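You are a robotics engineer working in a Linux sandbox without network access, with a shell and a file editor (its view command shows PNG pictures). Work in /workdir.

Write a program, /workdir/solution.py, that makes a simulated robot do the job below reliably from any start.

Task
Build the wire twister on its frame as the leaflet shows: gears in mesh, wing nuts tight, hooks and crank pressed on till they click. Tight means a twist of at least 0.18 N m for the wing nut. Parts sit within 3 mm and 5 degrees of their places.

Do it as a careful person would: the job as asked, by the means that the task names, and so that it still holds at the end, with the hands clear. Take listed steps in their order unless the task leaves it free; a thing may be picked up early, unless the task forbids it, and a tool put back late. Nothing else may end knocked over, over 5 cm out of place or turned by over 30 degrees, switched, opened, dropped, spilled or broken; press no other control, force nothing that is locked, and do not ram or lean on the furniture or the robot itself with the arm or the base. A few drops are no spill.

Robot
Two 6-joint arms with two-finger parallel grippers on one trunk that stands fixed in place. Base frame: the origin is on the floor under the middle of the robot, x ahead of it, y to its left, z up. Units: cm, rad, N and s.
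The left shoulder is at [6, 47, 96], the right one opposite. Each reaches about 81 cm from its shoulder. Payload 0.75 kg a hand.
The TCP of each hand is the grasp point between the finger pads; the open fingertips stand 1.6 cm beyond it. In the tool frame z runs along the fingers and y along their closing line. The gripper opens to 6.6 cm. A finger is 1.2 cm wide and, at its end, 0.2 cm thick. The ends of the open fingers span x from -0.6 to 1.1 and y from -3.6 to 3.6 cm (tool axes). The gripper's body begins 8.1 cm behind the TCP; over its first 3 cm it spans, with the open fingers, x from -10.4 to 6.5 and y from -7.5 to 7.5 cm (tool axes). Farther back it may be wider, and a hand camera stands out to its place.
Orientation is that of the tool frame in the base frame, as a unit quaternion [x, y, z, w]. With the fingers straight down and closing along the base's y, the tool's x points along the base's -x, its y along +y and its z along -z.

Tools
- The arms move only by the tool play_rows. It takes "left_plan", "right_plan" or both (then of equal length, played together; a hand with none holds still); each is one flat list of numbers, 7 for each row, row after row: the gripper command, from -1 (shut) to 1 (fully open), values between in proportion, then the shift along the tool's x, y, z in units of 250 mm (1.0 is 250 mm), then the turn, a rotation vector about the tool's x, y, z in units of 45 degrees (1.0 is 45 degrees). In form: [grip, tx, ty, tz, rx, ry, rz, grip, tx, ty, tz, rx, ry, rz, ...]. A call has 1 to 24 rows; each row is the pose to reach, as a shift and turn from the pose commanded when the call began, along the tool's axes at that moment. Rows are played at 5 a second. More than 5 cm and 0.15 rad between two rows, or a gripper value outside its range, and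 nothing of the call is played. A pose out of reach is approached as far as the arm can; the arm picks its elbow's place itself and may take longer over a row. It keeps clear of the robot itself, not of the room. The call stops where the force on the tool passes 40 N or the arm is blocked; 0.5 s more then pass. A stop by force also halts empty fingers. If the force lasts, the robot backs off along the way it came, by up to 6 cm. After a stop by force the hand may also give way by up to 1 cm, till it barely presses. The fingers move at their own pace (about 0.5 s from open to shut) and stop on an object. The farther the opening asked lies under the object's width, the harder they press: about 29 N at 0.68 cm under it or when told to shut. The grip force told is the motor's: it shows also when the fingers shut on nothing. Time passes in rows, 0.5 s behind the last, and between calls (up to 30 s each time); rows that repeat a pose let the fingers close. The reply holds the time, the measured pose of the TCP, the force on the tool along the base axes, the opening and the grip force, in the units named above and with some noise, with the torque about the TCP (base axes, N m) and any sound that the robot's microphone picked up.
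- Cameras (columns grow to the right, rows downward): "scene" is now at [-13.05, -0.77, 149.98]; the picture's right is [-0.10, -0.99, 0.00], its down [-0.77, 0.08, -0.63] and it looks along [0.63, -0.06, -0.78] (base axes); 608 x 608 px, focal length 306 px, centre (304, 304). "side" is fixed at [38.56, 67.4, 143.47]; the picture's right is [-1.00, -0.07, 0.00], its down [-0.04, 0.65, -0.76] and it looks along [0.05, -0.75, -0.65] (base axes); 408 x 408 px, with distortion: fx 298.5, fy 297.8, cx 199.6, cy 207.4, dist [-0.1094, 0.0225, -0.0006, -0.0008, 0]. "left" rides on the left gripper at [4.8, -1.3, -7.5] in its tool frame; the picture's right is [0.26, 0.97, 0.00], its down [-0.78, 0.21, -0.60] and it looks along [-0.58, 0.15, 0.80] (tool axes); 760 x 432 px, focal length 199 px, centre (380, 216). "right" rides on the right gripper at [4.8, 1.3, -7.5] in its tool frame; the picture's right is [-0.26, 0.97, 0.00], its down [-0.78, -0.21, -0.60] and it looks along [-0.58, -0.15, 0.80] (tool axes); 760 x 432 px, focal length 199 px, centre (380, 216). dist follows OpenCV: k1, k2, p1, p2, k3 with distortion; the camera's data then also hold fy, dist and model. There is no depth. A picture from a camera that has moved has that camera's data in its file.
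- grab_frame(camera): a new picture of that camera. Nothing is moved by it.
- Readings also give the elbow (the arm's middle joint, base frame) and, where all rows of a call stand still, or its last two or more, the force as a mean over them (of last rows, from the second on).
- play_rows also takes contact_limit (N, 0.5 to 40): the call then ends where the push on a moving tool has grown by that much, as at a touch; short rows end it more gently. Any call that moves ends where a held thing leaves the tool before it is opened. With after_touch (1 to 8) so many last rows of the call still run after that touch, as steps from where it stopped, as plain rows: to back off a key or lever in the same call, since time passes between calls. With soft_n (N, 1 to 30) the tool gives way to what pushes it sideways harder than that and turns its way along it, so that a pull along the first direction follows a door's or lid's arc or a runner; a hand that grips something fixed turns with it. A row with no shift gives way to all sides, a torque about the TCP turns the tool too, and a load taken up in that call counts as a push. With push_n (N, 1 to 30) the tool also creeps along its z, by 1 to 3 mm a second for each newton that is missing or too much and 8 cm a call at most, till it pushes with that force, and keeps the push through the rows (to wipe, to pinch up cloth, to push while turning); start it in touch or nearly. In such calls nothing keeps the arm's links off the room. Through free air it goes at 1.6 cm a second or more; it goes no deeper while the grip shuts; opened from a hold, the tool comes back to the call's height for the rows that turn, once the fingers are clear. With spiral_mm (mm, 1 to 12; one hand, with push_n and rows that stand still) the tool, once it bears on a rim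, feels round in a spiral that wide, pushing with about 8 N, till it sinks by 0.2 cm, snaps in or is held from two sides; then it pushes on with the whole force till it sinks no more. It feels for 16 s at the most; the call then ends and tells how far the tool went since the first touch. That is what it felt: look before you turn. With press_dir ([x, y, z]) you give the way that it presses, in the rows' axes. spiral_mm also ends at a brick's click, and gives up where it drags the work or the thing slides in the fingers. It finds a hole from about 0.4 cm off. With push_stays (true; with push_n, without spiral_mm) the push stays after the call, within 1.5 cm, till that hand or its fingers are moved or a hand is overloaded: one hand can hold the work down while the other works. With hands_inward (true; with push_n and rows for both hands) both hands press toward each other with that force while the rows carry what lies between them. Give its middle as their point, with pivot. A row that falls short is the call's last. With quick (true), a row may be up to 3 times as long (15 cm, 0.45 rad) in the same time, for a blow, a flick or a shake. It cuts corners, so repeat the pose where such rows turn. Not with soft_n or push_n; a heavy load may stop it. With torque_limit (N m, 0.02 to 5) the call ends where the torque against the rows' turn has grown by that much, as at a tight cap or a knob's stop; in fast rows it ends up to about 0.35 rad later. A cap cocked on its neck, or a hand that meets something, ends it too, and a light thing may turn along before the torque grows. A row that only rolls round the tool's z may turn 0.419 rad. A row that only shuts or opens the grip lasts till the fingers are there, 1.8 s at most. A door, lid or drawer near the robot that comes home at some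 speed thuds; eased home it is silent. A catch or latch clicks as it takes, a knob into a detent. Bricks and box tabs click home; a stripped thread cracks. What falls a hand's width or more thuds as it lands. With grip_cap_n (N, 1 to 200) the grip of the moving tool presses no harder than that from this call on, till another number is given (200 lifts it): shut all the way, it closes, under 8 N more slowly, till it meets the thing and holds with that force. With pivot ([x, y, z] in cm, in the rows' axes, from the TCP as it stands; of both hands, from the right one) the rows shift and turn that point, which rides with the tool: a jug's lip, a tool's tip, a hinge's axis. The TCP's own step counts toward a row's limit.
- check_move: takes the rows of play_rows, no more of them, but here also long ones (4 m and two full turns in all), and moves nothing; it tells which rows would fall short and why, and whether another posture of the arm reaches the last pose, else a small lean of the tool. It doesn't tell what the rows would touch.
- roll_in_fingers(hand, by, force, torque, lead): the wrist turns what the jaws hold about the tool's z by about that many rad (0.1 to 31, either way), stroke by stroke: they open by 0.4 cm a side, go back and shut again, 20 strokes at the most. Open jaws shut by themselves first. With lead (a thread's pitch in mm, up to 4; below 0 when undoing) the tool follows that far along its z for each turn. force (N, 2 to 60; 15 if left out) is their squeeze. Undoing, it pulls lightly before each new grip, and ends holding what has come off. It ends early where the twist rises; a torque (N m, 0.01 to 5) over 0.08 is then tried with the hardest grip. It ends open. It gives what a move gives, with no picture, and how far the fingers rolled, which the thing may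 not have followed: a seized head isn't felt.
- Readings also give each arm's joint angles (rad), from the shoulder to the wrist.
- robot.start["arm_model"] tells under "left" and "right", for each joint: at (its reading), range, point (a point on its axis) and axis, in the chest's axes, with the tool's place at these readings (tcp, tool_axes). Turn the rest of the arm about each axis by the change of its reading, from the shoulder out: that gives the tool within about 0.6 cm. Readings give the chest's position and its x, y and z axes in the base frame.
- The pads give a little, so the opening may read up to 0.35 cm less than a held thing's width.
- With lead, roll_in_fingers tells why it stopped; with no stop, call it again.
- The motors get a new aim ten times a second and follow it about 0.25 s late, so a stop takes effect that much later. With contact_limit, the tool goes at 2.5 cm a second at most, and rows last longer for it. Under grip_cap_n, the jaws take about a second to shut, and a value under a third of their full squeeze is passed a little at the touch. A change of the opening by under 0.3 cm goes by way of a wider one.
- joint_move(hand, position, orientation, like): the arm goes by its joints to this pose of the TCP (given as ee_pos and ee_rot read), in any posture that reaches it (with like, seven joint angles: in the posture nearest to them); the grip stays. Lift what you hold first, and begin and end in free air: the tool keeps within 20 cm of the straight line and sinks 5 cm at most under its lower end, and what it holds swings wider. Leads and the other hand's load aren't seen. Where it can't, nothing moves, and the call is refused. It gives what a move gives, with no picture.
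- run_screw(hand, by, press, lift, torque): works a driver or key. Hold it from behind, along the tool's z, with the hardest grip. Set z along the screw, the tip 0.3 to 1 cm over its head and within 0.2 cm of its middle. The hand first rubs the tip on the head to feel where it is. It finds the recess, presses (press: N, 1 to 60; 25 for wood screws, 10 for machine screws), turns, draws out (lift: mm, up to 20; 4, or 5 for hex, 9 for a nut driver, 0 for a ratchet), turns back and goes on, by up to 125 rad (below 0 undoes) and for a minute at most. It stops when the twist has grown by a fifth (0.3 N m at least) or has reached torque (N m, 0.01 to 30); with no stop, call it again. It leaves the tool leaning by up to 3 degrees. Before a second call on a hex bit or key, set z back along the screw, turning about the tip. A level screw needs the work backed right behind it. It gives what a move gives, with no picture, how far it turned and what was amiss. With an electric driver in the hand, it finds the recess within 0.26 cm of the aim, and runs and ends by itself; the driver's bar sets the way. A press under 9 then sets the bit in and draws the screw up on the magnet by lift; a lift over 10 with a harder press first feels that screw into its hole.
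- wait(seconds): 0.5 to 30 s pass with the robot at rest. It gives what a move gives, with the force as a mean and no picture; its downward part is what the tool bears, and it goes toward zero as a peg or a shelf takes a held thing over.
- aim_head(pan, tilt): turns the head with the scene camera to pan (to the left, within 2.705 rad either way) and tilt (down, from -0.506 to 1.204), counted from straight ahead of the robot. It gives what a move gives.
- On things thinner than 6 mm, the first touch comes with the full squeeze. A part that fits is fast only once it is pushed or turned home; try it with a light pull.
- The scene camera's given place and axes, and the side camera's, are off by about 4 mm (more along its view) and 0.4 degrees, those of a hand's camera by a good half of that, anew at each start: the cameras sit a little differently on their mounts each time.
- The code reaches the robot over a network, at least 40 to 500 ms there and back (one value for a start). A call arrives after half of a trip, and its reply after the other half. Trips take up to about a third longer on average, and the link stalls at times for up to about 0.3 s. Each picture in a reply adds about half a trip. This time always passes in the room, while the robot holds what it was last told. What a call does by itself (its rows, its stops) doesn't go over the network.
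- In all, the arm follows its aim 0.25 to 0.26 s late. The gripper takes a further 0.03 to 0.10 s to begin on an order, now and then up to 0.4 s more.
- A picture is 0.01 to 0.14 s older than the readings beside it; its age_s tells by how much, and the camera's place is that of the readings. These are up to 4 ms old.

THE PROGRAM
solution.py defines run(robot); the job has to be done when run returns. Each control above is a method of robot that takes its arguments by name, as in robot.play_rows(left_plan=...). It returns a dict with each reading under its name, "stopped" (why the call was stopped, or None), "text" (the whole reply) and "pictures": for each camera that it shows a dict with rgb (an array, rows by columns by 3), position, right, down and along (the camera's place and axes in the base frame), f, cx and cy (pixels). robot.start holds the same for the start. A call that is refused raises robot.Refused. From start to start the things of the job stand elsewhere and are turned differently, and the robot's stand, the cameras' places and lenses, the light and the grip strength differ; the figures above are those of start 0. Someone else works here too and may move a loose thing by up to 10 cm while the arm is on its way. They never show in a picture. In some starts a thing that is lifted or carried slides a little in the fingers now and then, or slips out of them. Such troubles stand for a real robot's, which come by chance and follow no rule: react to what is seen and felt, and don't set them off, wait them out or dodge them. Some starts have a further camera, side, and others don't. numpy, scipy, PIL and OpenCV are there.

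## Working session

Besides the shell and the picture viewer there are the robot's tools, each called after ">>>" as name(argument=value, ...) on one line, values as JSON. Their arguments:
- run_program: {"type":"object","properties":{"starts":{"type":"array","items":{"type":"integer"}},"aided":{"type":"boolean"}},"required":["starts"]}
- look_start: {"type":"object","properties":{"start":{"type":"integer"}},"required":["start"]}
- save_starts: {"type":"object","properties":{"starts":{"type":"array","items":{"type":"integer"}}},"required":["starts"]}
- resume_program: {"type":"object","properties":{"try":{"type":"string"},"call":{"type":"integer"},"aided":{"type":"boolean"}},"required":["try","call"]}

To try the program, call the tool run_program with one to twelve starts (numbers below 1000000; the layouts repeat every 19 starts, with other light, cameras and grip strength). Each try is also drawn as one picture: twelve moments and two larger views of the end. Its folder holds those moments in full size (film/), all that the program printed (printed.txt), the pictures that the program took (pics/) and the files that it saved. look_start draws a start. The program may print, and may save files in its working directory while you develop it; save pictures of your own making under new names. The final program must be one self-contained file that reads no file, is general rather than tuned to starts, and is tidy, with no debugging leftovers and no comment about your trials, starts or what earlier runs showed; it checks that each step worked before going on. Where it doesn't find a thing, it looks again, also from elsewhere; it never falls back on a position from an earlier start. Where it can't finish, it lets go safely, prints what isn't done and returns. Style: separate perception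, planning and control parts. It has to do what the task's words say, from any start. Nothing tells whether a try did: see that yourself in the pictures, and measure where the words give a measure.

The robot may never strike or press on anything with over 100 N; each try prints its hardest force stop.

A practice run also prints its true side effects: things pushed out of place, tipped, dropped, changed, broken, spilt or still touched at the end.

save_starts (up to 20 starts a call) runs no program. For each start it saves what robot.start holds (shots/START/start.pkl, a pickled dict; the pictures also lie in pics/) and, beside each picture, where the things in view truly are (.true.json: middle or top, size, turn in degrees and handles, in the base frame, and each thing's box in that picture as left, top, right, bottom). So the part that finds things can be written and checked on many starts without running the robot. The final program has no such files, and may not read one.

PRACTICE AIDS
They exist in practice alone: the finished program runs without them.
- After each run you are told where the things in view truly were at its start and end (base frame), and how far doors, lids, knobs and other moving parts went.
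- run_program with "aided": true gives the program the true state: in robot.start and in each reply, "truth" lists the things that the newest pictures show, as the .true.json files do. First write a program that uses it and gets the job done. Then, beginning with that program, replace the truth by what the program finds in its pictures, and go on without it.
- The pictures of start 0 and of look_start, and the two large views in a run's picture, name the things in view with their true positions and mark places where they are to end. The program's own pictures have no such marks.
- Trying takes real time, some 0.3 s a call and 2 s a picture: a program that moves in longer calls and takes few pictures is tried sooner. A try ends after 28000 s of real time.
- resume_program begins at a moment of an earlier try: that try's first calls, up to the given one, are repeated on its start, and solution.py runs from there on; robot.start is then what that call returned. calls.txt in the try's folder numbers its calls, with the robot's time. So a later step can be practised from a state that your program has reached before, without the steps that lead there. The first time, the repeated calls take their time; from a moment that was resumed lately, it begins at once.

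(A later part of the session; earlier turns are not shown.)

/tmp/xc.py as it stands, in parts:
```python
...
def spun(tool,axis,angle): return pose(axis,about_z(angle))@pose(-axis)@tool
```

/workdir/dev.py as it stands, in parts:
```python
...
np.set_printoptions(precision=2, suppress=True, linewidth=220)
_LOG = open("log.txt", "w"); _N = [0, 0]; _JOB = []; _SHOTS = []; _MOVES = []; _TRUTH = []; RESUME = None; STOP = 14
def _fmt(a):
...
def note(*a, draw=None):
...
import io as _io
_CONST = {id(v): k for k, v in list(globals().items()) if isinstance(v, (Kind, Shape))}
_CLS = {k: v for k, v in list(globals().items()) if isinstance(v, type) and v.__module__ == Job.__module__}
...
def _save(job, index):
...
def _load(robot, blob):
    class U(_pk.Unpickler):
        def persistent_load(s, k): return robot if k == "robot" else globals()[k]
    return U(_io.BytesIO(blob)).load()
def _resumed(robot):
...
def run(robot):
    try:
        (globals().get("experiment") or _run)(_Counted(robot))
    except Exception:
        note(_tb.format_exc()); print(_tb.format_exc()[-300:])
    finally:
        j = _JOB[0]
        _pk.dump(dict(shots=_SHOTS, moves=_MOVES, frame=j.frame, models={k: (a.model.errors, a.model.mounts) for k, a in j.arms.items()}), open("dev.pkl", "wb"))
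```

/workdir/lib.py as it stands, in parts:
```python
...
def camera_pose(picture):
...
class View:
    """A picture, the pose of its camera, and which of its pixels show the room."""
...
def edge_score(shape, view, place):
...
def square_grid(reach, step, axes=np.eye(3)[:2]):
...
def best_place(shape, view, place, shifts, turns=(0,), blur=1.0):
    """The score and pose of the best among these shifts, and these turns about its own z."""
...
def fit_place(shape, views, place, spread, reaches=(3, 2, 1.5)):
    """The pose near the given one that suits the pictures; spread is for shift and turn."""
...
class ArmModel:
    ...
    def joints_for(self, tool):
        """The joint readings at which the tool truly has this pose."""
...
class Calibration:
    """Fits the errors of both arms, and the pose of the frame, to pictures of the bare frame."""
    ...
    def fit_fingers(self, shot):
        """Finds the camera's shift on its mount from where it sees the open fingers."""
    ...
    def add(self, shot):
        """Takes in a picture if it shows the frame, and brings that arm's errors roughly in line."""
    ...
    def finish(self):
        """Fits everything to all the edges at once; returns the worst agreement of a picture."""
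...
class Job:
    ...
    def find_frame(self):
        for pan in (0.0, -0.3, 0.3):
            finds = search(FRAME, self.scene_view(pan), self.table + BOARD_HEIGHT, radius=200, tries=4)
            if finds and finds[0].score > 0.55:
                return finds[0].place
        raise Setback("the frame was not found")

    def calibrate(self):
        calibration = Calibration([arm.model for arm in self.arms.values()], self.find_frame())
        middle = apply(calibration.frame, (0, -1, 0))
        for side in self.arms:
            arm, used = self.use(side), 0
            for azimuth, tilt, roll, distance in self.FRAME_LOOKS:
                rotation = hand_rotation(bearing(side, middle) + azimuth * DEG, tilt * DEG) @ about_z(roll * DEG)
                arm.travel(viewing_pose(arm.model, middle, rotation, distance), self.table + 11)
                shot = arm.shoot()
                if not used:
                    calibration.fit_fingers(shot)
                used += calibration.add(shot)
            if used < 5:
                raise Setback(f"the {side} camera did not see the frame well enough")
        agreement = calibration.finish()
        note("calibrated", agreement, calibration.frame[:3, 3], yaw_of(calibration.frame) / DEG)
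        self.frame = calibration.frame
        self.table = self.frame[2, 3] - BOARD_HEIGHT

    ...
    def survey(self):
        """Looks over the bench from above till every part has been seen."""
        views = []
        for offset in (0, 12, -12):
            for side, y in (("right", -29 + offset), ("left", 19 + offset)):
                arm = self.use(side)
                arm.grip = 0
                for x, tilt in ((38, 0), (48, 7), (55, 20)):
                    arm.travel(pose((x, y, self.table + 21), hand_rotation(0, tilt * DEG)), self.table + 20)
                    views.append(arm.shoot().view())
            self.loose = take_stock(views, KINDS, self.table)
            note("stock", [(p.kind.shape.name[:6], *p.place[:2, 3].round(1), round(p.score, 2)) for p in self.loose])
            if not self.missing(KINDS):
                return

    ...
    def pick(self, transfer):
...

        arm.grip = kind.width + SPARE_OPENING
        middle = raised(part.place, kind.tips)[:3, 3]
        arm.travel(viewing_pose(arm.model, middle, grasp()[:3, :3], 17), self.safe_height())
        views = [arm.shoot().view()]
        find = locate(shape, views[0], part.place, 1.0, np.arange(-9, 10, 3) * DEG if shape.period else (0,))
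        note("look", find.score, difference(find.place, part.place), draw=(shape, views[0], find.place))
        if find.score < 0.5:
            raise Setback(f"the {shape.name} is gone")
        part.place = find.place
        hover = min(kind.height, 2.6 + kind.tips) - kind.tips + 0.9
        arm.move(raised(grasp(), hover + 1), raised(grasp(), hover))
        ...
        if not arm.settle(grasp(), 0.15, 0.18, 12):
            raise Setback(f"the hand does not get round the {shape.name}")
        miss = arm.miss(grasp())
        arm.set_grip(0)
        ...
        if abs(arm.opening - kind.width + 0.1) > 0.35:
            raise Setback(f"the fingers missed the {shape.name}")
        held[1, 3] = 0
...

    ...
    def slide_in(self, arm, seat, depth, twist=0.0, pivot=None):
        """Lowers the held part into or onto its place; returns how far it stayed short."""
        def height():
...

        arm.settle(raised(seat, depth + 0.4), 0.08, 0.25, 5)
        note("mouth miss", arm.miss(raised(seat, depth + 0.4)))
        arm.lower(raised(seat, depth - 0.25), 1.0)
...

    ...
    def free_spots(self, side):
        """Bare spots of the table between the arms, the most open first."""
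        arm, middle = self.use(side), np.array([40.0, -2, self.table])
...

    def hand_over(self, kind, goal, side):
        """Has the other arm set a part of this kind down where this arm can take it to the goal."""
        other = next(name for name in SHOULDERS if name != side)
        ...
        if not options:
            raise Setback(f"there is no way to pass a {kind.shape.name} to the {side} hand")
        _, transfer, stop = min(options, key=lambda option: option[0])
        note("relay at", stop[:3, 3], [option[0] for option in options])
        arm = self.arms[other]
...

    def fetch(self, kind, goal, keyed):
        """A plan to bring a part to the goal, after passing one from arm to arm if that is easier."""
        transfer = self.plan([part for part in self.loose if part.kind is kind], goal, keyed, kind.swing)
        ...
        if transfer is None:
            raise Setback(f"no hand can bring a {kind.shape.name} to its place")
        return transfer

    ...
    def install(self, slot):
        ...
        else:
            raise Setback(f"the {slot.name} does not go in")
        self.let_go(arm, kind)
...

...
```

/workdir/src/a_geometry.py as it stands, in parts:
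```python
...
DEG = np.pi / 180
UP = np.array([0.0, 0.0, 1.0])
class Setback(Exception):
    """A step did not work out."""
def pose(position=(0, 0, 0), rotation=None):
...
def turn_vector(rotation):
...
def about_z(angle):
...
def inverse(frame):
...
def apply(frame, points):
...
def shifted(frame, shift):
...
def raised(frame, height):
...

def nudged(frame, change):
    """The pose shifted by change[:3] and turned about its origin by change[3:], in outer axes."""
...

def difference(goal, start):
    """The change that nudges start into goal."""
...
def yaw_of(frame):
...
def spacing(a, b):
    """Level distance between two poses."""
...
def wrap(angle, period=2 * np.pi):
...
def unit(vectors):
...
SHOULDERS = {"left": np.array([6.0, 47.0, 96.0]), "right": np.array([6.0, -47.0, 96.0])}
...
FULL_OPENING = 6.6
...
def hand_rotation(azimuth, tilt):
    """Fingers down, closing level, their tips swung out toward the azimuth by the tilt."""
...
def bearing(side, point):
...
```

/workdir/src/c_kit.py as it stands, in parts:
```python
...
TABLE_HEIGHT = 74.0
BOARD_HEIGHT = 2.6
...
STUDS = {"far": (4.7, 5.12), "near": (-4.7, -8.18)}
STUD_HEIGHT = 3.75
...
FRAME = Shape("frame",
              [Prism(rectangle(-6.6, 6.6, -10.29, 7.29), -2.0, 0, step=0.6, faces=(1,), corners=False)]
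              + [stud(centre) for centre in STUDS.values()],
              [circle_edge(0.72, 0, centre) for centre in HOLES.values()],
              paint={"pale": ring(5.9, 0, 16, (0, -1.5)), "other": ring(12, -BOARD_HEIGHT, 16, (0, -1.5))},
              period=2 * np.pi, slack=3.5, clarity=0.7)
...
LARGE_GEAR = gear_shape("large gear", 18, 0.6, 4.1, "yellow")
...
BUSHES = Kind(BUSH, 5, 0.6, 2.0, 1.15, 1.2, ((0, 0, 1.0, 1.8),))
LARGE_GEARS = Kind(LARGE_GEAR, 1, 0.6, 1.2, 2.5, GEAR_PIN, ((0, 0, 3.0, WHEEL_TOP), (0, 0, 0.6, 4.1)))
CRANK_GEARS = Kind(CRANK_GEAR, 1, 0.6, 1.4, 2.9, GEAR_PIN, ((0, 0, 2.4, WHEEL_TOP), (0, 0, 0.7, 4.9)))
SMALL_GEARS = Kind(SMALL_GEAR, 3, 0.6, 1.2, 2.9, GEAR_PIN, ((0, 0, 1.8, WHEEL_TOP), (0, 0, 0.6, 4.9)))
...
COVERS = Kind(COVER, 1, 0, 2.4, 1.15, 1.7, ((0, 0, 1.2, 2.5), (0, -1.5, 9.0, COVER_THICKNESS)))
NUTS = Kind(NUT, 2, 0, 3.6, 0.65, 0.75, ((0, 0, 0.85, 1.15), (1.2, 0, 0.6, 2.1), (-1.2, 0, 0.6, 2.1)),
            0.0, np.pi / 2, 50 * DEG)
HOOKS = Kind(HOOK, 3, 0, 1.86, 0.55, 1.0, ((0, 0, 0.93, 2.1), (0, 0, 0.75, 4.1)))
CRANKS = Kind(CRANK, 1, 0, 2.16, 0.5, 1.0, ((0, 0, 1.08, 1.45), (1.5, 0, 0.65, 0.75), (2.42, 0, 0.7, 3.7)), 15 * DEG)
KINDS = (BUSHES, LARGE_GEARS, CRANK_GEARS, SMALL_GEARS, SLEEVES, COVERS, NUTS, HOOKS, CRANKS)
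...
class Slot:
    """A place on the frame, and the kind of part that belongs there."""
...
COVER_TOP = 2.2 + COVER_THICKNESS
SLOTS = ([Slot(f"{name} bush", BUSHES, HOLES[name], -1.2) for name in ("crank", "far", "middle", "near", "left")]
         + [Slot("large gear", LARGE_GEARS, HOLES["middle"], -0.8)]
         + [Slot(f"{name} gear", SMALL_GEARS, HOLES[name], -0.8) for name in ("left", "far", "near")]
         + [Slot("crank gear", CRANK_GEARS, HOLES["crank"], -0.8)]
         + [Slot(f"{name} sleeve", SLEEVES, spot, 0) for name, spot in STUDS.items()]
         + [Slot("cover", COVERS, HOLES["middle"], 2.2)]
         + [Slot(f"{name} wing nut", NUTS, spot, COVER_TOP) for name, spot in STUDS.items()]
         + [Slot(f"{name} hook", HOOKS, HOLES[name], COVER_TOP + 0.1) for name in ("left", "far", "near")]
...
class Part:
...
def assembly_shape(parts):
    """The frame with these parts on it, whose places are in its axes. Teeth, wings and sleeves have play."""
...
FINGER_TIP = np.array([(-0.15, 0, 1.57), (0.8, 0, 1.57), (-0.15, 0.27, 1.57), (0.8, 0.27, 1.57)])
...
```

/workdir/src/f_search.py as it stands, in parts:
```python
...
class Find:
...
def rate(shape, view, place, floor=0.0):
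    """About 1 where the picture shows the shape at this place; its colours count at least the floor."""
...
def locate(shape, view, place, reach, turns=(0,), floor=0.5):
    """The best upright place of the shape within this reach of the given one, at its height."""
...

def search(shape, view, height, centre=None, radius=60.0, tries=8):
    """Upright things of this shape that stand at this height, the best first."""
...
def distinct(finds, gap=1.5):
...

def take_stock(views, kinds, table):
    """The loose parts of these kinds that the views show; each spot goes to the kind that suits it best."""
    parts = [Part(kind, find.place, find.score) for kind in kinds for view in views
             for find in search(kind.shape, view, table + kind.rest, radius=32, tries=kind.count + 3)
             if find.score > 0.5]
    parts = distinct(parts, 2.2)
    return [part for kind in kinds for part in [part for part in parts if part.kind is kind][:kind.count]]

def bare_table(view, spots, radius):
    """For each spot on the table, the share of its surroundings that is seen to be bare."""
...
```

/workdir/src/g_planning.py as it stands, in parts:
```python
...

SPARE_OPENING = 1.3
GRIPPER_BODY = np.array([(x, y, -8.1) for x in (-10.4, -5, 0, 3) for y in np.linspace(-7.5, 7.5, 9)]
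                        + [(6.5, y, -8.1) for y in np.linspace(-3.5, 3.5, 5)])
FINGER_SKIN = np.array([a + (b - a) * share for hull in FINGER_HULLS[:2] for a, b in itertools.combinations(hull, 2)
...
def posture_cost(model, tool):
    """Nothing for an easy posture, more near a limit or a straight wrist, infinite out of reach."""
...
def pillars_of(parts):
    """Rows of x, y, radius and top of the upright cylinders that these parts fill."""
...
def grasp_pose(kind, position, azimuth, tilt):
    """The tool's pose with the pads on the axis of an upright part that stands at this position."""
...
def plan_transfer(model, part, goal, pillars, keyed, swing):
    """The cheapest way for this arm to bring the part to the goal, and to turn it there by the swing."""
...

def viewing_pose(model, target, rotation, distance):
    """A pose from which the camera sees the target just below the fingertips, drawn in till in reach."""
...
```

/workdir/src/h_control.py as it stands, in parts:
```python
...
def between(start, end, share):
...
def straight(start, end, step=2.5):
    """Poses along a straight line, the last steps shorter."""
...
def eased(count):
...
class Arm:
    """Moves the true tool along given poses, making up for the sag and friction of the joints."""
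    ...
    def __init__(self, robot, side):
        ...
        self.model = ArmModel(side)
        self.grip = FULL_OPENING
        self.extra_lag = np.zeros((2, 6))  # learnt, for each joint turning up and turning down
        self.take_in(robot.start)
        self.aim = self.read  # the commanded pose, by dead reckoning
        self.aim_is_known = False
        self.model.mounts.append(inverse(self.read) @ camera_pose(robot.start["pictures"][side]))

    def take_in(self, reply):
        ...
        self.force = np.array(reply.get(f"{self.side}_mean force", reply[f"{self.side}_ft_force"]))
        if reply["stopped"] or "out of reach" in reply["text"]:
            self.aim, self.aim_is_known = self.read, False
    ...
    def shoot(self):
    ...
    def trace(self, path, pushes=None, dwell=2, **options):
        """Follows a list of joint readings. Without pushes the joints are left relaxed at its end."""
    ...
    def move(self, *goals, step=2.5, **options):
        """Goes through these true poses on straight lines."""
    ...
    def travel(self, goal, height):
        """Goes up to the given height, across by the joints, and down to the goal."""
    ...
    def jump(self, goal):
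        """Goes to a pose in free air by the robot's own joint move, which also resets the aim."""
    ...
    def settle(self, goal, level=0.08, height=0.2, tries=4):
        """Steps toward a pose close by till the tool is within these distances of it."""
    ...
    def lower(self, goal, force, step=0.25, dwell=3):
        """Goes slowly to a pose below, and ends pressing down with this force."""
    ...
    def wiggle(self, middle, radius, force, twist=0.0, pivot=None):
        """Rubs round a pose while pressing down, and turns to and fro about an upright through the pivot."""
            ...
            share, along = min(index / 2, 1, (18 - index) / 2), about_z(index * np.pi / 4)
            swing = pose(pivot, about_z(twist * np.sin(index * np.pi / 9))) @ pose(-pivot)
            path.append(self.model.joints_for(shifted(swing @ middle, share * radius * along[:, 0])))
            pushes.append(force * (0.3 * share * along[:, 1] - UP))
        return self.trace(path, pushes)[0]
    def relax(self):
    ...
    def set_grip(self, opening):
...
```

```bash
cd /workdir; python3 - <<'E'
p='src/f_search.py'; s=open(p).read()
s=s.replace('''def search(shape''','''def sight_frame(shape, view, place, reach, swing=6 * DEG):
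    """Where the view shows the frame, which is expected at this place and may be off by the reach."""
    spread = [0.15, 0.15, 1e-3, 1e-4, 1e-4, 0.01]
    turns = np.arange(-swing, swing + DEG, 2 * DEG)
    _, afar = best_place(shape, view, place, square_grid(reach, 0.15 + 0.02 * reach), turns, 1.5 + 0.1 * reach)
    near, far = (fit_place(shape, [view], start, spread, (4, 3, 2, 1.5)) for start in (place, afar))
    near, far = (Find(edge_score(shape, view, found), found) for found in (near, far))
    return far if far.score > near.score + 0.06 else near


def search(shape''')
open(p,'w').write(s)

p='src/g_planning.py'; s=open(p).read()
s=s.replace('''def viewing_pose(''','''def fork_pose(position, azimuth, tilt, roll):
    """The tool's pose with its fingertips on either side of a wing nut's hub, rolled clockwise by so much."""
    leaning = hand_rotation(azimuth, tilt)
    rotation = leaning @ about_z(roll)
    between_tips = position + FORK_HEIGHT * UP - 0.6 * np.sin(tilt) * leaning[:, 0]
    return pose(between_tips - rotation @ FINGER_TIP[:2].mean(0), rotation)


def fork_tilt(model, position):
    """The least tilt at which this arm works at ease on a wing nut, or None."""
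    for tilt in np.arange(0, 16, 3) * DEG:
        if posture_cost(model, fork_pose(position, bearing(model.side, position), tilt, 0)) == 0:
            return tilt
    return None


def viewing_pose(''')
s=s.replace("SPARE_OPENING = 1.3\n","SPARE_OPENING = 1.3\nFORK_HEIGHT = 0.8\n")
s+='''class Bench:
    """What is known of the frame, of the parts on it (placed in its axes) and of the loose parts."""

    def __init__(self):
        self.frame, self.table = None, TABLE_HEIGHT
        self.loose, self.built = [], {}

    def stock(self, kind):
        return [part for part in self.loose if part.kind is kind]

    def wanted(self, kind):
        return kind.count - sum(slot.kind is kind for slot in self.built)

    def fitted(self, kind):
        return next(part for part in self.built.values() if part.kind is kind)

    def shape(self):
        return assembly_shape(self.built.values())

    def seat(self, slot):
        """The place of the slot's part in the frame's axes; a gear is turned to mesh with the large one."""
        yaw = 0.0
        if slot.kind in (SMALL_GEARS, CRANK_GEARS):
            toward = np.arctan2(slot.spot[1], slot.spot[0])
            phase = (yaw_of(self.fitted(LARGE_GEARS).place) - toward) / LARGE_GEAR.period
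            yaw = toward + np.pi + (0.5 - phase) * slot.kind.shape.period
        return pose((*slot.spot, slot.height), about_z(yaw))

    def pillars(self, *clear):
        """The cylinders that all known things fill, but for those at these places."""
        studs = [np.r_[apply(self.frame, (x, y, 0))[:2], 0.4, self.frame[2, 3] + STUD_HEIGHT] for x, y in STUDS.values()]
        parts = self.loose + [Part(part.kind, self.frame @ part.place) for part in self.built.values()]
        pillars = np.vstack(studs + [pillars_of([part for part in parts
                                                 if all(spacing(part.place, place) > 0.5 for place in clear)])])
        return pillars[[all(np.linalg.norm(row[:2] - place[:2, 3]) > 0.5 for place in clear) for row in pillars]]

    def safe_height(self):
        """For the TCP: over everything, with a part hanging below it."""
        return self.pillars()[:, 3].max() + 6.5

    def plan(self, models, parts, goal, keyed, swing=0.0):
        """The cheapest transfer of one of these parts to the goal by one of these arms, or None."""
        options = [plan_transfer(model, part, goal, self.pillars(part.place, goal), keyed, swing)
                   for part in parts for model in models]
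        return min(filter(None, options), key=lambda option: option.cost, default=None)


'''
open(p,'w').write(s)
E
cat > src/i_job.py <<'E'
# ======================================================================================
# The job
# ======================================================================================

class Job:
    # Azimuth off the arm's bearing, tilt and roll (degrees) and distance of the looks at the frame.
    FRAME_LOOKS = ((0, 30, 0, 22), (0, 20, 40, 20), (0, 12, 0, 19), (0, 20, -40, 20),
                   (-28, 38, 0, 18), (0, 40, 0, 16), (28, 38, 0, 18))

    def __init__(self, robot):
        self.robot = robot
        self.arms = {side: Arm(robot, side) for side in SHOULDERS}
        self.models = [arm.model for arm in self.arms.values()]
        self.bench = Bench()

    # ---- getting to know the bench ----

    def park(self, arm):
        table = self.bench.table
        spot = np.array([32, 42 * np.sign(SHOULDERS[arm.side][1]), table + 26])
        if np.linalg.norm(arm.tool[:3, 3] - spot) > 3:
            if arm.tool[2, 3] < table + 17:
                arm.move(raised(arm.tool, table + 18 - arm.tool[2, 3]))
            arm.jump(pose(spot, hand_rotation(bearing(arm.side, spot), 0)))

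    def use(self, side):
        for arm in self.arms.values():
            if arm.side != side:
                self.park(arm)
        return self.arms.get(side)

    def scene_view(self, pan=0.0):
        self.use(None)
        self.robot.aim_head(pan=pan, tilt=0.85)
        picture = self.robot.grab_frame(camera="scene")["pictures"]["scene"]
        return View(picture, camera_pose(picture))

    def find_frame(self):
        for pan in (0.0, -0.3, 0.3):
            finds = search(FRAME, self.scene_view(pan), self.bench.table + BOARD_HEIGHT, radius=200, tries=4)
            if finds and finds[0].score > 0.55:
                return finds[0].place
        raise Setback("the frame was not found")

    def calibrate(self):
        calibration = Calibration(self.models, self.find_frame())
        middle = apply(calibration.frame, (0, -1, 0))
        for side in self.arms:
            arm, used = self.use(side), 0
            for azimuth, tilt, roll, distance in self.FRAME_LOOKS:
                rotation = hand_rotation(bearing(side, middle) + azimuth * DEG, tilt * DEG) @ about_z(roll * DEG)
                arm.travel(viewing_pose(arm.model, middle, rotation, distance), self.bench.table + 11)
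                shot = arm.shoot()
                if not used:
                    calibration.fit_fingers(shot)
                used += calibration.add(shot)
            if used < 5:
                raise Setback(f"the {side} camera did not see the frame well enough")
        agreement = calibration.finish()
        note("calibrated", agreement, calibration.frame[:3, 3], yaw_of(calibration.frame) / DEG)
        self.bench.frame = calibration.frame
        self.bench.table = calibration.frame[2, 3] - BOARD_HEIGHT

    def survey(self):
        """Looks over the bench from above till every part has been seen."""
        bench, views = self.bench, []
        kinds = [kind for kind in KINDS if bench.wanted(kind)]
        for offset in (0, 10, -10):
            for side, y in (("right", -29 + offset), ("left", 19 + offset)):
                arm = self.use(side)
                arm.grip = 0
                for x, tilt in ((38, 0), (48, 7), (57, 20), (66, 33)):
                    arm.travel(pose((x, y, bench.table + 20), hand_rotation(0, tilt * DEG)), bench.table + 19)
                    views.append(arm.shoot().view())
            bench.loose = take_stock(views, bench, kinds)
            note("stock", [(p.kind.shape.name[:6], *p.place[:2, 3].round(1), round(p.score, 2)) for p in bench.loose])
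            if all(len(bench.stock(kind)) == bench.wanted(kind) for kind in kinds):
                return

    def track_frame(self, view, reach=1.2):
        find = sight_frame(self.bench.shape(), view, self.bench.frame, reach)
        note("frame", find.score, difference(find.place, self.bench.frame), draw=(self.bench.shape(), view, find.place))
        if find.score > 0.3:
            self.bench.frame = find.place

    # ---- taking a part and putting it in ----

    def grip(self, transfer):
        """Closes the fingers on the part; returns its pose in the tool's axes."""
        part, kind, arm = transfer.part, transfer.part.kind, self.use(transfer.side)
        shape, planned_yaw = kind.shape, yaw_of(part.place)
        spread = [0.3, 0.3, 0.1, 0.002, 0.002, 0.1 if shape.period else 1e-4]
        note("PLAN", shape.name, transfer.side, np.array([transfer.tilt, transfer.pick_azimuth, transfer.place_azimuth]) / DEG, transfer.cost)

        def grasp():
            turned = wrap(yaw_of(part.place) - planned_yaw, shape.period) if shape.period else 0
            return grasp_pose(kind, part.place[:3, 3], transfer.pick_azimuth + turned, transfer.tilt)

        arm.grip = kind.width + SPARE_OPENING
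        middle = raised(part.place, kind.tips)[:3, 3]
        arm.travel(viewing_pose(arm.model, middle, grasp()[:3, :3], 17), self.bench.safe_height())
        views = [arm.shoot().view()]
        find = locate(shape, views[0], part.place, 1.0, np.arange(-9, 10, 3) * DEG if shape.period else (0,))
        note("look", find.score, difference(find.place, part.place), draw=(shape, views[0], find.place))
        if find.score < 0.5:
            raise Setback(f"the {shape.name} is gone")
        part.place = find.place
        hover = min(kind.height, 2.6 + kind.tips) - kind.tips + 0.9
        arm.move(raised(grasp(), hover + 1), raised(grasp(), hover))
        views.append(arm.shoot().view())
        part.place = fit_place(shape, views, locate(shape, views[1], part.place, 0.4).place, spread)
        note("hover", [rate(shape, view, part.place, 0.5) for view in views], difference(part.place, find.place), part.place[:3, 3],
             draw=(shape, views[1], part.place))
        if rate(shape, views[1], part.place, 0.5) < 0.4:
            raise Setback(f"the {shape.name} is gone")
        arm.settle(raised(grasp(), hover - 0.5), 0.15, 0.4, 2)
        if not arm.settle(grasp(), 0.15, 0.18, 12):
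            raise Setback(f"the hand does not get round the {shape.name}")
        miss = arm.miss(grasp())
        arm.set_grip(0)
        held = inverse(arm.tool) @ part.place
        note("closed", miss, arm.opening, arm.miss(grasp()), held[:3, 3])
        if abs(arm.opening - kind.width + 0.1) > 0.35:
            raise Setback(f"the fingers missed the {shape.name}")
        held[1, 3] = 0
        return held

    def pick(self, transfer):
        held, arm = self.grip(transfer), self.arms[transfer.side]
        self.bench.loose.remove(transfer.part)
        arm.move(raised(arm.tool, 2.2), step=0.8)
        return held

    def check_held(self, arm, kind, held):
        """Returns the held part's pose in the tool's axes, and the view that shows it."""
        if abs(arm.opening - kind.width + 0.1) > 0.5:
            raise Setback(f"the {kind.shape.name} has slipped out of the fingers")
        shot = arm.shoot()
        shot.opening = max(shot.opening, kind.width)
        view, tool = shot.view(), shot.tool()
        shape = kind.shape
        spread = [0.1, 0.1, 0.03, 0.002, 0.002, 0.03 if shape.period else 1e-4]
        near = fit_place(shape, [view], tool @ held, spread, (1.5, 1.5))
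        _, far = best_place(shape, view, tool @ held, square_grid(0.5, 0.06, [tool[:3, 0]]), blur=0.8)
        far = fit_place(shape, [view], far, spread, (2, 1.5, 1.5))
        scores = [edge_score(shape, view, place) for place in (tool @ held, near, far)]
        place = far if scores[2] > scores[1] + 0.15 else between(tool @ held, near, 0.5)
        note("held", arm.opening, scores, (inverse(tool) @ near)[:3, 3] - held[:3, 3], (inverse(tool) @ far)[:3, 3] - held[:3, 3],
             difference(place, tool @ held), draw=(shape, view, place))
        return inverse(tool) @ place, view

    def carry(self, transfer, held, goal, keyed, height):
        """Brings the held part to this height over the goal; returns the goal as the part is turned."""
        kind, arm = transfer.part.kind, self.arms[transfer.side]
        wanted = yaw_of(grasp_pose(kind, goal[:3, 3], transfer.place_azimuth, transfer.tilt) @ held)
        goal = pose(goal[:3, 3], about_z(wanted + (wrap(yaw_of(goal) - wanted, kind.shape.period) if keyed else 0)))
        arm.travel(raised(goal @ inverse(held), height), self.bench.safe_height())
        return goal

    def slide_in(self, arm, seat, depth, twist=0.0, pivot=None):
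        """Lowers the held part into or onto its place; returns how far it stayed short."""
        def height():
            return -arm.miss(seat)[2]

        arm.settle(raised(seat, depth + 0.4), 0.08, 0.25, 5)
        note("mouth miss", arm.miss(raised(seat, depth + 0.4)))
        arm.lower(raised(seat, depth - 0.25), 1.0)
        note("lowered", arm.miss(raised(seat, depth)), arm.force)
        for radius in (0.1, 0.2):
            if height() > depth - 0.22:
                arm.wiggle(raised(seat, height() - 0.15), radius, 1.5, twist / 3, pivot)
                note("rubbed", arm.miss(raised(seat, depth)), arm.force)
        if height() > depth - 0.22:
            return height()
        arm.lower(seat, 1.5)
        note("pressed", arm.miss(seat), arm.force)
        for radius in (0.05, 0.12):
            if height() > 0.2:
                arm.wiggle(raised(seat, height() - 0.2), radius, 2.5, twist, pivot)
                arm.lower(seat, 2)
                note("wiggled", arm.miss(seat), arm.force)
        return height()

    def snap_on(self, arm, seat, depth):
        """Presses the held part on till it clicks; returns whether it did."""
        arm.settle(raised(seat, depth + 0.4), 0.08, 0.25, 5)
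        note("mouth miss", arm.miss(raised(seat, depth + 0.4)))
        arm.lower(raised(seat, depth - 0.25), 1.0)
        note("lowered", arm.miss(raised(seat, depth)), arm.force)
        if -arm.miss(seat)[2] > depth - 0.22:
            arm.wiggle(raised(seat, -arm.miss(seat)[2] - 0.15), 0.1, 1.5)
            note("rubbed", arm.miss(raised(seat, depth)), arm.force)
        arm.clicks = 0
        for force in (3, 6, 10, 14, 18, 24, 30):
            free = arm.lower(seat, force)
            note("pressed", force, arm.miss(seat), arm.force, arm.opening)
            if arm.clicks or not free:
                break
        return arm.clicks > 0

    def start_thread(self, arm, seat, axis):
        arm.settle(raised(seat, NUTS.depth + 0.45), 0.06, 0.25, 8)
        arm.lower(raised(seat, NUTS.depth - 0.25), 1.5)
        note("on stud", arm.miss(seat))
        resting = raised(seat, -arm.miss(seat)[2] - 0.1)
        path = [arm.model.joints_for(spun(resting, axis, -angle)) for angle in NUTS.swing * eased(10)]
        arm.trace(path, [-2 * UP] * len(path))
        note("swung", arm.miss(spun(seat, axis, -NUTS.swing)))

    def let_go(self, arm, kind):
        arm.relax()
        arm.set_grip(kind.width + SPARE_OPENING)
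        arm.move(raised(arm.tool, max(3.0, kind.height - kind.tips + 1)), step=1.2)

    def free_spots(self, side):
        """Bare spots of the table between the arms, the most open first."""
        bench, arm, middle = self.bench, self.use(side), np.array([40.0, -2, self.bench.table])
        arm.grip = 0
        spots = middle + square_grid(10, 1.0)
        bare = np.zeros(len(spots))
        for y in (4, -4):
            arm.travel(viewing_pose(arm.model, middle + (0, y, 0), hand_rotation(bearing(side, middle), 10 * DEG), 26), bench.safe_height())
            bare = np.maximum(bare, bare_table(arm.shoot().view(), spots, 3.0))
        pillars = np.vstack([bench.pillars(), np.r_[apply(bench.frame, (0, -1.5, 0))[:2], 12, 0]])
        room = (np.linalg.norm(spots[:, None, :2] - pillars[:, :2], axis=2) - pillars[:, 2]).min(1)
        return distinct([Find(free, pose(spot)) for spot, free, share in zip(spots, room, bare)
                         if share > 0.95 and free > 3], 3.5)

    def hand_over(self, kind, goal, side):
        """Has the other arm set a part of this kind down where this arm can take it to the goal."""
        bench, arm = self.bench, next(arm for arm in self.arms.values() if arm.side != side)
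        keyed, options = kind.sideways is not None, []
        for spot, turned in itertools.product(self.free_spots(arm.side), (0, 30 * DEG, -30 * DEG) if keyed else (0,)):
            stop = spot.place @ pose(rotation=about_z(bearing(side, spot.place[:3, 3]) + turned - kind.facing))
            second = bench.plan([self.arms[side].model], [Part(kind, stop)], goal, False, kind.swing)
            first = second and bench.plan([arm.model], bench.stock(kind), stop, keyed)
            if first:
                options.append((first.cost + second.cost - 0.1 * min(spot.score, 6), first, stop))
            if len(options) == 8:
                break
        if not options:
            raise Setback(f"there is no way to pass a {kind.shape.name} to the {side} hand")
        _, transfer, stop = min(options, key=lambda option: option[0])
        note("relay at", stop[:3, 3], [option[0] for option in options])
        held = self.pick(transfer)
        stop = self.carry(transfer, held, stop, keyed, 1.2)
        arm.lower(stop @ inverse(self.check_held(arm, kind, held)[0]), 1.0)
        bench.loose.append(Part(kind, stop))
        self.let_go(arm, kind)

    def fetch(self, kind, goal, keyed):
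        """A plan to bring a part to the goal, after passing one from arm to arm if that is easier."""
        bench = self.bench
        if len(bench.stock(kind)) < bench.wanted(kind):
            self.survey()
        transfer = bench.plan(self.models, bench.stock(kind), goal, keyed, kind.swing)
        side = min(SHOULDERS, key=lambda name: np.linalg.norm(SHOULDERS[name] - goal[:3, 3]))
        if transfer is None or (transfer.tilt > (20 if kind is NUTS else 40) * DEG and transfer.side != side):
            self.hand_over(kind, goal, side)
            transfer = bench.plan(self.models, bench.stock(kind), goal, keyed, kind.swing)
        if transfer is None:
            raise Setback(f"no hand can bring a {kind.shape.name} to its place")
        return transfer

    def install(self, slot):
        bench, kind = self.bench, slot.kind
        meshes = kind in (SMALL_GEARS, CRANK_GEARS)
        keyed = meshes or kind is COVERS
        transfer = self.fetch(kind, bench.frame @ bench.seat(slot), keyed)
        arm, held = self.arms[transfer.side], self.pick(transfer)
        seat = inverse(bench.frame) @ self.carry(transfer, held, bench.frame @ bench.seat(slot), keyed, kind.depth + 1.2)
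        twist = kind.shape.period / 3 if meshes else 2 * DEG * keyed
        for _ in range(3):
            held, view = self.check_held(arm, kind, held)
            self.track_frame(view)
            goal = bench.frame @ seat
            if kind is NUTS:
                self.start_thread(arm, goal @ inverse(held), goal[:3, 3])
                seat = raised(seat, NUTS.depth - 0.07) @ pose(rotation=about_z(-NUTS.swing))
                break
            if (self.snap_on(arm, goal @ inverse(held), kind.depth) if kind in (HOOKS, CRANKS) else
                    self.slide_in(arm, goal @ inverse(held), kind.depth, twist, goal[:3, 3]) < 0.45):
                break
            arm.relax()
            arm.move(raised(goal @ inverse(held), kind.depth + 1.0), step=0.8)
        else:
            raise Setback(f"the {slot.name} does not go in")
        self.let_go(arm, kind)
        view = arm.shoot().view()
        self.track_frame(view)
        find = locate(kind.shape, view, bench.frame @ seat, 0.3)
        note("placed", find.score, difference(find.place, bench.frame @ seat), draw=(kind.shape, view, find.place))
        if find.score < 0.35:
            raise Setback(f"the {slot.name} did not stay in its place")
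        bench.built[slot] = Part(kind, pose(seat[:3, 3], (inverse(bench.frame) @ find.place)[:3, :3]))
        if meshes:
            large = bench.fitted(LARGE_GEARS)
            find = locate(LARGE_GEAR, view, bench.frame @ large.place, 0.1, np.arange(-9, 10, 2) * DEG)
            note("large", find.score, difference(find.place, bench.frame @ large.place), draw=(LARGE_GEAR, view, find.place))
            large.place = pose(large.place[:3, 3], (inverse(bench.frame) @ find.place)[:3, :3])

    # ---- the wing nuts ----

    def draw_frame(self, goal):
        """Slides the frame over the table to this place, by the knob of its cover."""
        bench, cover = self.bench, self.bench.fitted(COVERS).place
        transfer = bench.plan(self.models, [Part(COVERS, bench.frame @ cover)], goal @ cover, True)
        if transfer is None:
            raise Setback("no hand can move the frame")
        arm, held = self.arms[transfer.side], self.grip(transfer)
        end = goal @ cover @ inverse(held)
        for _ in range(10):
            way = arm.miss(end)[:3] * (1, 1, 0)
            if np.linalg.norm(way) < 0.7:
                break
            stage = shifted(end, -unit(way) * max(np.linalg.norm(way) - 5, 0))
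            path = [arm.model.joints_for(tool) for tool in straight(arm.tool, stage, 0.6)]
            arm.trace(path, [4 * unit(way) * min(1, (index + 1) / 3) for index in range(len(path))])
            note("drawn", arm.miss(stage), arm.force, arm.opening)
        arm.relax()
        moved = arm.tool @ held @ inverse(cover)
        bench.frame = pose(np.r_[moved[:2, 3], goal[2, 3]], about_z(yaw_of(moved)))
        self.let_go(arm, COVERS)
        self.track_frame(arm.shoot().view(), 1.5)

    def tighten(self, slot):
        """Turns the started wing nut down with the fingers as a fork, half a turn a stroke."""
        bench, nut = self.bench, self.bench.built[slot]
        place = bench.frame @ nut.place
        side = min(SHOULDERS, key=lambda name: np.linalg.norm(SHOULDERS[name] - place[:3, 3]))
        arm, azimuth = self.use(side), bearing(side, place[:3, 3])
        tilt = fork_tilt(arm.model, place[:3, 3])
        note("fork tilt", tilt / DEG)

        def fork(roll, lift=0.0):
            return raised(fork_pose((bench.frame @ nut.place)[:3, 3], azimuth, tilt, roll), lift)

        def sweep(start, end, step):
            return [arm.model.joints_for(fork(roll)) for roll in start + (end - start) * eased(int(abs(end - start) / step) + 1)]

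        arm.grip = 5.2
        roll = wrap(azimuth - yaw_of(place) + 40 * DEG, np.pi) - 40 * DEG
        arm.travel(fork(roll, 2.5), fork(roll, 2.5)[2, 3])
        for stroke in range(16):
            arm.settle(fork(roll), 0.15, 0.3, 4)
            arm.set_grip(2.4)
            free, _ = arm.trace(sweep(roll, 114 * DEG, 0.13 if stroke < 9 else 0.07), torque_limit=0.12)
            reached = turn_vector(fork(0)[:3, :3].T @ arm.tool[:3, :3])[2]
            note("stroke", stroke, roll / DEG, reached / DEG, arm.miss(fork(reached)), brief(arm, stroke % 4 == 0 or not free))
            nut.place[2, 3] = max(slot.height, nut.place[2, 3] - 0.06)
            if not free:
                break
            arm.set_grip(5.2)
            arm.trace(sweep(reached, -114 * DEG, 0.14))
            roll = -114 * DEG
        return arm, fork, sweep, reached

    def fasten(self, slot):
        bench, home = self.bench, self.bench.frame
        for shift in range(0, 25):
            goal = shifted(home, (0, shift, 0))
            if any(fork_tilt(model, (goal @ bench.seat(slot))[:3, 3]) is not None for model in self.models):
                break
        note("shift", shift)
        if shift:
            self.draw_frame(shifted(goal, (0, 1, 0)))
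        self.install(slot)
        torque_test(self, *self.tighten(slot))
        if shift:
            self.draw_frame(home)

    def steps(self):
        yield self.calibrate,
        yield self.survey,
        for slot in SLOTS:
            yield self.fasten if slot.kind is NUTS else self.install, slot

    def build(self):
        for step, *arguments in self.steps():
            step(*arguments)


def run(robot):
    Job(robot).build()
E
python3 - <<'E'
p='/workdir/src/a_geometry.py'; s=open(p).read()
s=s.replace('''def nudged(''','''def spun(frame, point, angle):
    """The pose turned about the upright through a point."""
    return pose(point, about_z(angle)) @ shifted(frame, -point)


def nudged(''')
open(p,'w').write(s)
p='/workdir/src/h_control.py'; s=open(p).read()
s=s.replace('''            swing = pose(pivot, about_z(twist * np.sin(index * np.pi / 9))) @ pose(-pivot)
            path.append(self.model.joints_for(shifted(swing @ middle, share * radius * along[:, 0])))
''','''            swung = spun(middle, pivot, twist * np.sin(index * np.pi / 9))
            path.append(self.model.joints_for(shifted(swung, share * radius * along[:, 0])))
''')
s=s.replace('''        self.grip = FULL_OPENING
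''','''        self.grip = FULL_OPENING
        self.clicks = 0
''').replace('''        if reply["stopped"] or''','''        self.clicks += "click" in reply["text"]
        if reply["stopped"] or''')
open(p,'w').write(s)
p='/workdir/src/f_search.py'; s=open(p).read()
s=s.replace("def take_stock(views, kinds, table):","def take_stock(views, bench, kinds):").replace("table + kind.rest, radius=32","bench.table + kind.rest, radius=32")
s=s.replace("""             if find.score > 0.5]
""","""             if find.score > 0.5 and not bench.is_on_frame(find.place)]
""").replace("[:kind.count]]","[:bench.wanted(kind)]]")
open(p,'w').write(s)
p='/workdir/src/g_planning.py'; s=open(p).read()
s=s.replace('''    def seat(self, slot):''','''    def is_on_frame(self, place):
        x, y, _ = (inverse(self.frame) @ place)[:3, 3]
        return abs(x) < 7.5 and abs(y + 1.5) < 9.7

    def seat(self, slot):''')
open(p,'w').write(s)
p='/workdir/src/c_kit.py'; s=open(p).read()
s=s.replace('''[Slot(f"{name} wing nut", NUTS, spot, COVER_TOP) for name, spot in STUDS.items()]''','''[Slot(f"{name} wing nut", NUTS, STUDS[name], COVER_TOP) for name in ("near", "far")]''')
open(p,'w').write(s)
p='/workdir/dev.py'; s=open(p).read()
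s=s.replace("frame=j.frame,","frame=j.bench.frame,").replace("isinstance(v, (Kind, Shape))}","isinstance(v, (Kind, Shape))}; _CONST.update({id(v): 'SLOTS[%d]' % i for i, v in enumerate(SLOTS)})").replace('else globals()[k]','else eval(k)').replace("STOP = 14","STOP = 99")
s+='''
def brief(arm, look=True):
    if not look: return ""
    arm.shoot(); near = arm.tool[:2, 3]
    return " ".join("%s %s %s z%s" % (n, t["centre"][:2], t["yaw"], t["foot_top_z"][0]) for n, r in (("nut", 4), ("cover", 14)) for t in _TRUTH if n in t["name"] and np.linalg.norm(np.array(t["centre"][:2]) - near) < r)
'''
open(p,'w').write(s)
E
cat > /tmp/x3.py <<'E'
def torque_test(job,arm,fork,sweep,reached):
    for limit in ((.2,.25,.3,.35,.4,.5,.7) if arm.side=="right" else (.2,.25,.3)):
        if reached>125*DEG:
            arm.set_grip(5.2); arm.trace(sweep(reached,reached-200*DEG,.14)); arm.settle(fork(reached-200*DEG),.15,.3,4); arm.set_grip(2.4); reached-=185*DEG
        arm.trace(sweep(reached,reached-15*DEG,.1)); arm.settle(fork(reached-15*DEG),.15,.3,3)
        free,_=arm.trace(sweep(reached-15*DEG,reached+25*DEG,.03),torque_limit=limit)
        reached=turn_vector(fork(0)[:3,:3].T@arm.tool[:3,:3])[2]
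        note("limit",limit,free,reached/DEG,arm.miss(fork(reached)),arm.opening,arm.reply[arm.side+"_moment"][2],brief(arm))
    arm.set_grip(5.2); arm.move(raised(arm.tool,4))
def experiment(robot):
    job,_=_resumed(robot)
    b=job.bench=Bench(); b.frame,b.table,b.loose=job.frame,job.table,job.loose; job.models=[a.model for a in job.arms.values()]
    b.built={s:Part(p.kind,inverse(b.frame)@p.place) for s,p in zip(SLOTS,job.built)}
    for a in job.arms.values(): a.aim_is_known=False; a.clicks=0
    note([(p.kind.shape.name,p.place[:2,3]) for p in b.loose])
    for index,(step,*arguments) in enumerate(job.steps()):
        if index>=15 and index!=17: step(*arguments); _save(job,index)
        if index==17: b.built[SLOTS[15]]=Part(BUSHES,b.seat(SLOTS[4]))
E
./res.sh 017_start0 14 99 /tmp/x3.py; python3 -c "import solution" && rm log.txt
```

```text
c384 CHECKPOINT 14
```

>>> resume_program(try="017_start0", call=384, aided=true)

```text
start 0: the program ran to its end; ended at 1974 s after 425 calls; force stops 1, the hardest at 40 N; side effects: tw hook2 is still touched; picture: runs/029_start0/film.png
truly, at the start (base frame, cm): flanged bush middle [35.6, 25.4, 75.5], turned -86.0 degrees; flanged bush middle [36.0, 20.4, 75.5], turned -86.0 degrees; flanged bush middle [36.4, 15.5, 75.5], turned -86.0 degrees; flanged bush middle [36.7, 10.5, 75.5], turned -86.0 degrees; flanged bush middle [37.1, 5.5, 75.5], turned -86.0 degrees; large gear middle [67.1, -22.8, 76.6], turned -85.0 degrees; small gear middle [57.2, -22.3, 77.0], turned -85.0 degrees; small gear middle [61.1, -27.8, 77.0], turned -85.0 degrees; small gear middle [58.2, -33.8, 77.0], turned -85.0 degrees; crank gear middle [67.8, -31.6, 77.0], turned -85.0 degrees; spacer sleeve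 middle [46.9, 29.6, 75.1], turned -109.0 degrees; spacer sleeve middle [51.8, 22.5, 75.1], turned -58.0 degrees; gear cover middle [62.8, 15.4, 75.2], turned -93.0 degrees; wing nut middle [42.2, -22.3, 75.0], turned -79.0 degrees; wing nut middle [46.2, -18.9, 75.0], turned -93.0 degrees; wire hook middle [47.6, -40.6, 76.1], turned -94.0 degrees
truly, at the end (base frame, cm): flanged bush middle [48.4, -1.4, 76.3], turned -147.0 degrees; flanged bush middle [52.5, 4.9, 77.1], turned -71.0 degrees; flanged bush middle [55.8, -1.5, 76.3], turned -116.0 degrees; large gear middle [52.1, 0.7, 77.8], turned -80.0 degrees; small gear middle [55.8, -1.6, 78.8], turned -31.0 degrees; small gear middle [54.1, 16.0, 75.5], turned -92.0 degrees; small gear middle [48.4, -1.4, 78.2], turned -78.0 degrees; crank gear middle [52.1, -4.2, 78.2], turned -39.0 degrees; spacer sleeve middle [47.3, -7.5, 77.7], turned -174.0 degrees; spacer sleeve middle [56.9, 5.6, 77.7], turned -38.0 degrees; gear cover middle [52.2, -0.9, 80.0], turned -91.0 degrees; wing nut middle [47.3, -7.4, 80.6], turned -50.0 degrees; wing nut middle [56.9, 5.7, 80.6], turned 55.0 degrees; wire hook middle [47.6, -40.6, 76.1], turned -94.0 degrees; wire hook middle [54.7, -44.3, 76.1], turned -62.0 degrees; wire hook middle [55.7, -1.7, 82.4], turned -16.0 degrees
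solution.py", line 1744, in experiment
    if index>=15 and index!=17: step(*arguments); _save(job,index)
                                ~~~~^^^^^^^^^^^^
  File "solution.py", line 1537, in install
    raise Setback(f"the {slot.name} does not go in")
<run_path>.Setback: the far hook does not go in
```

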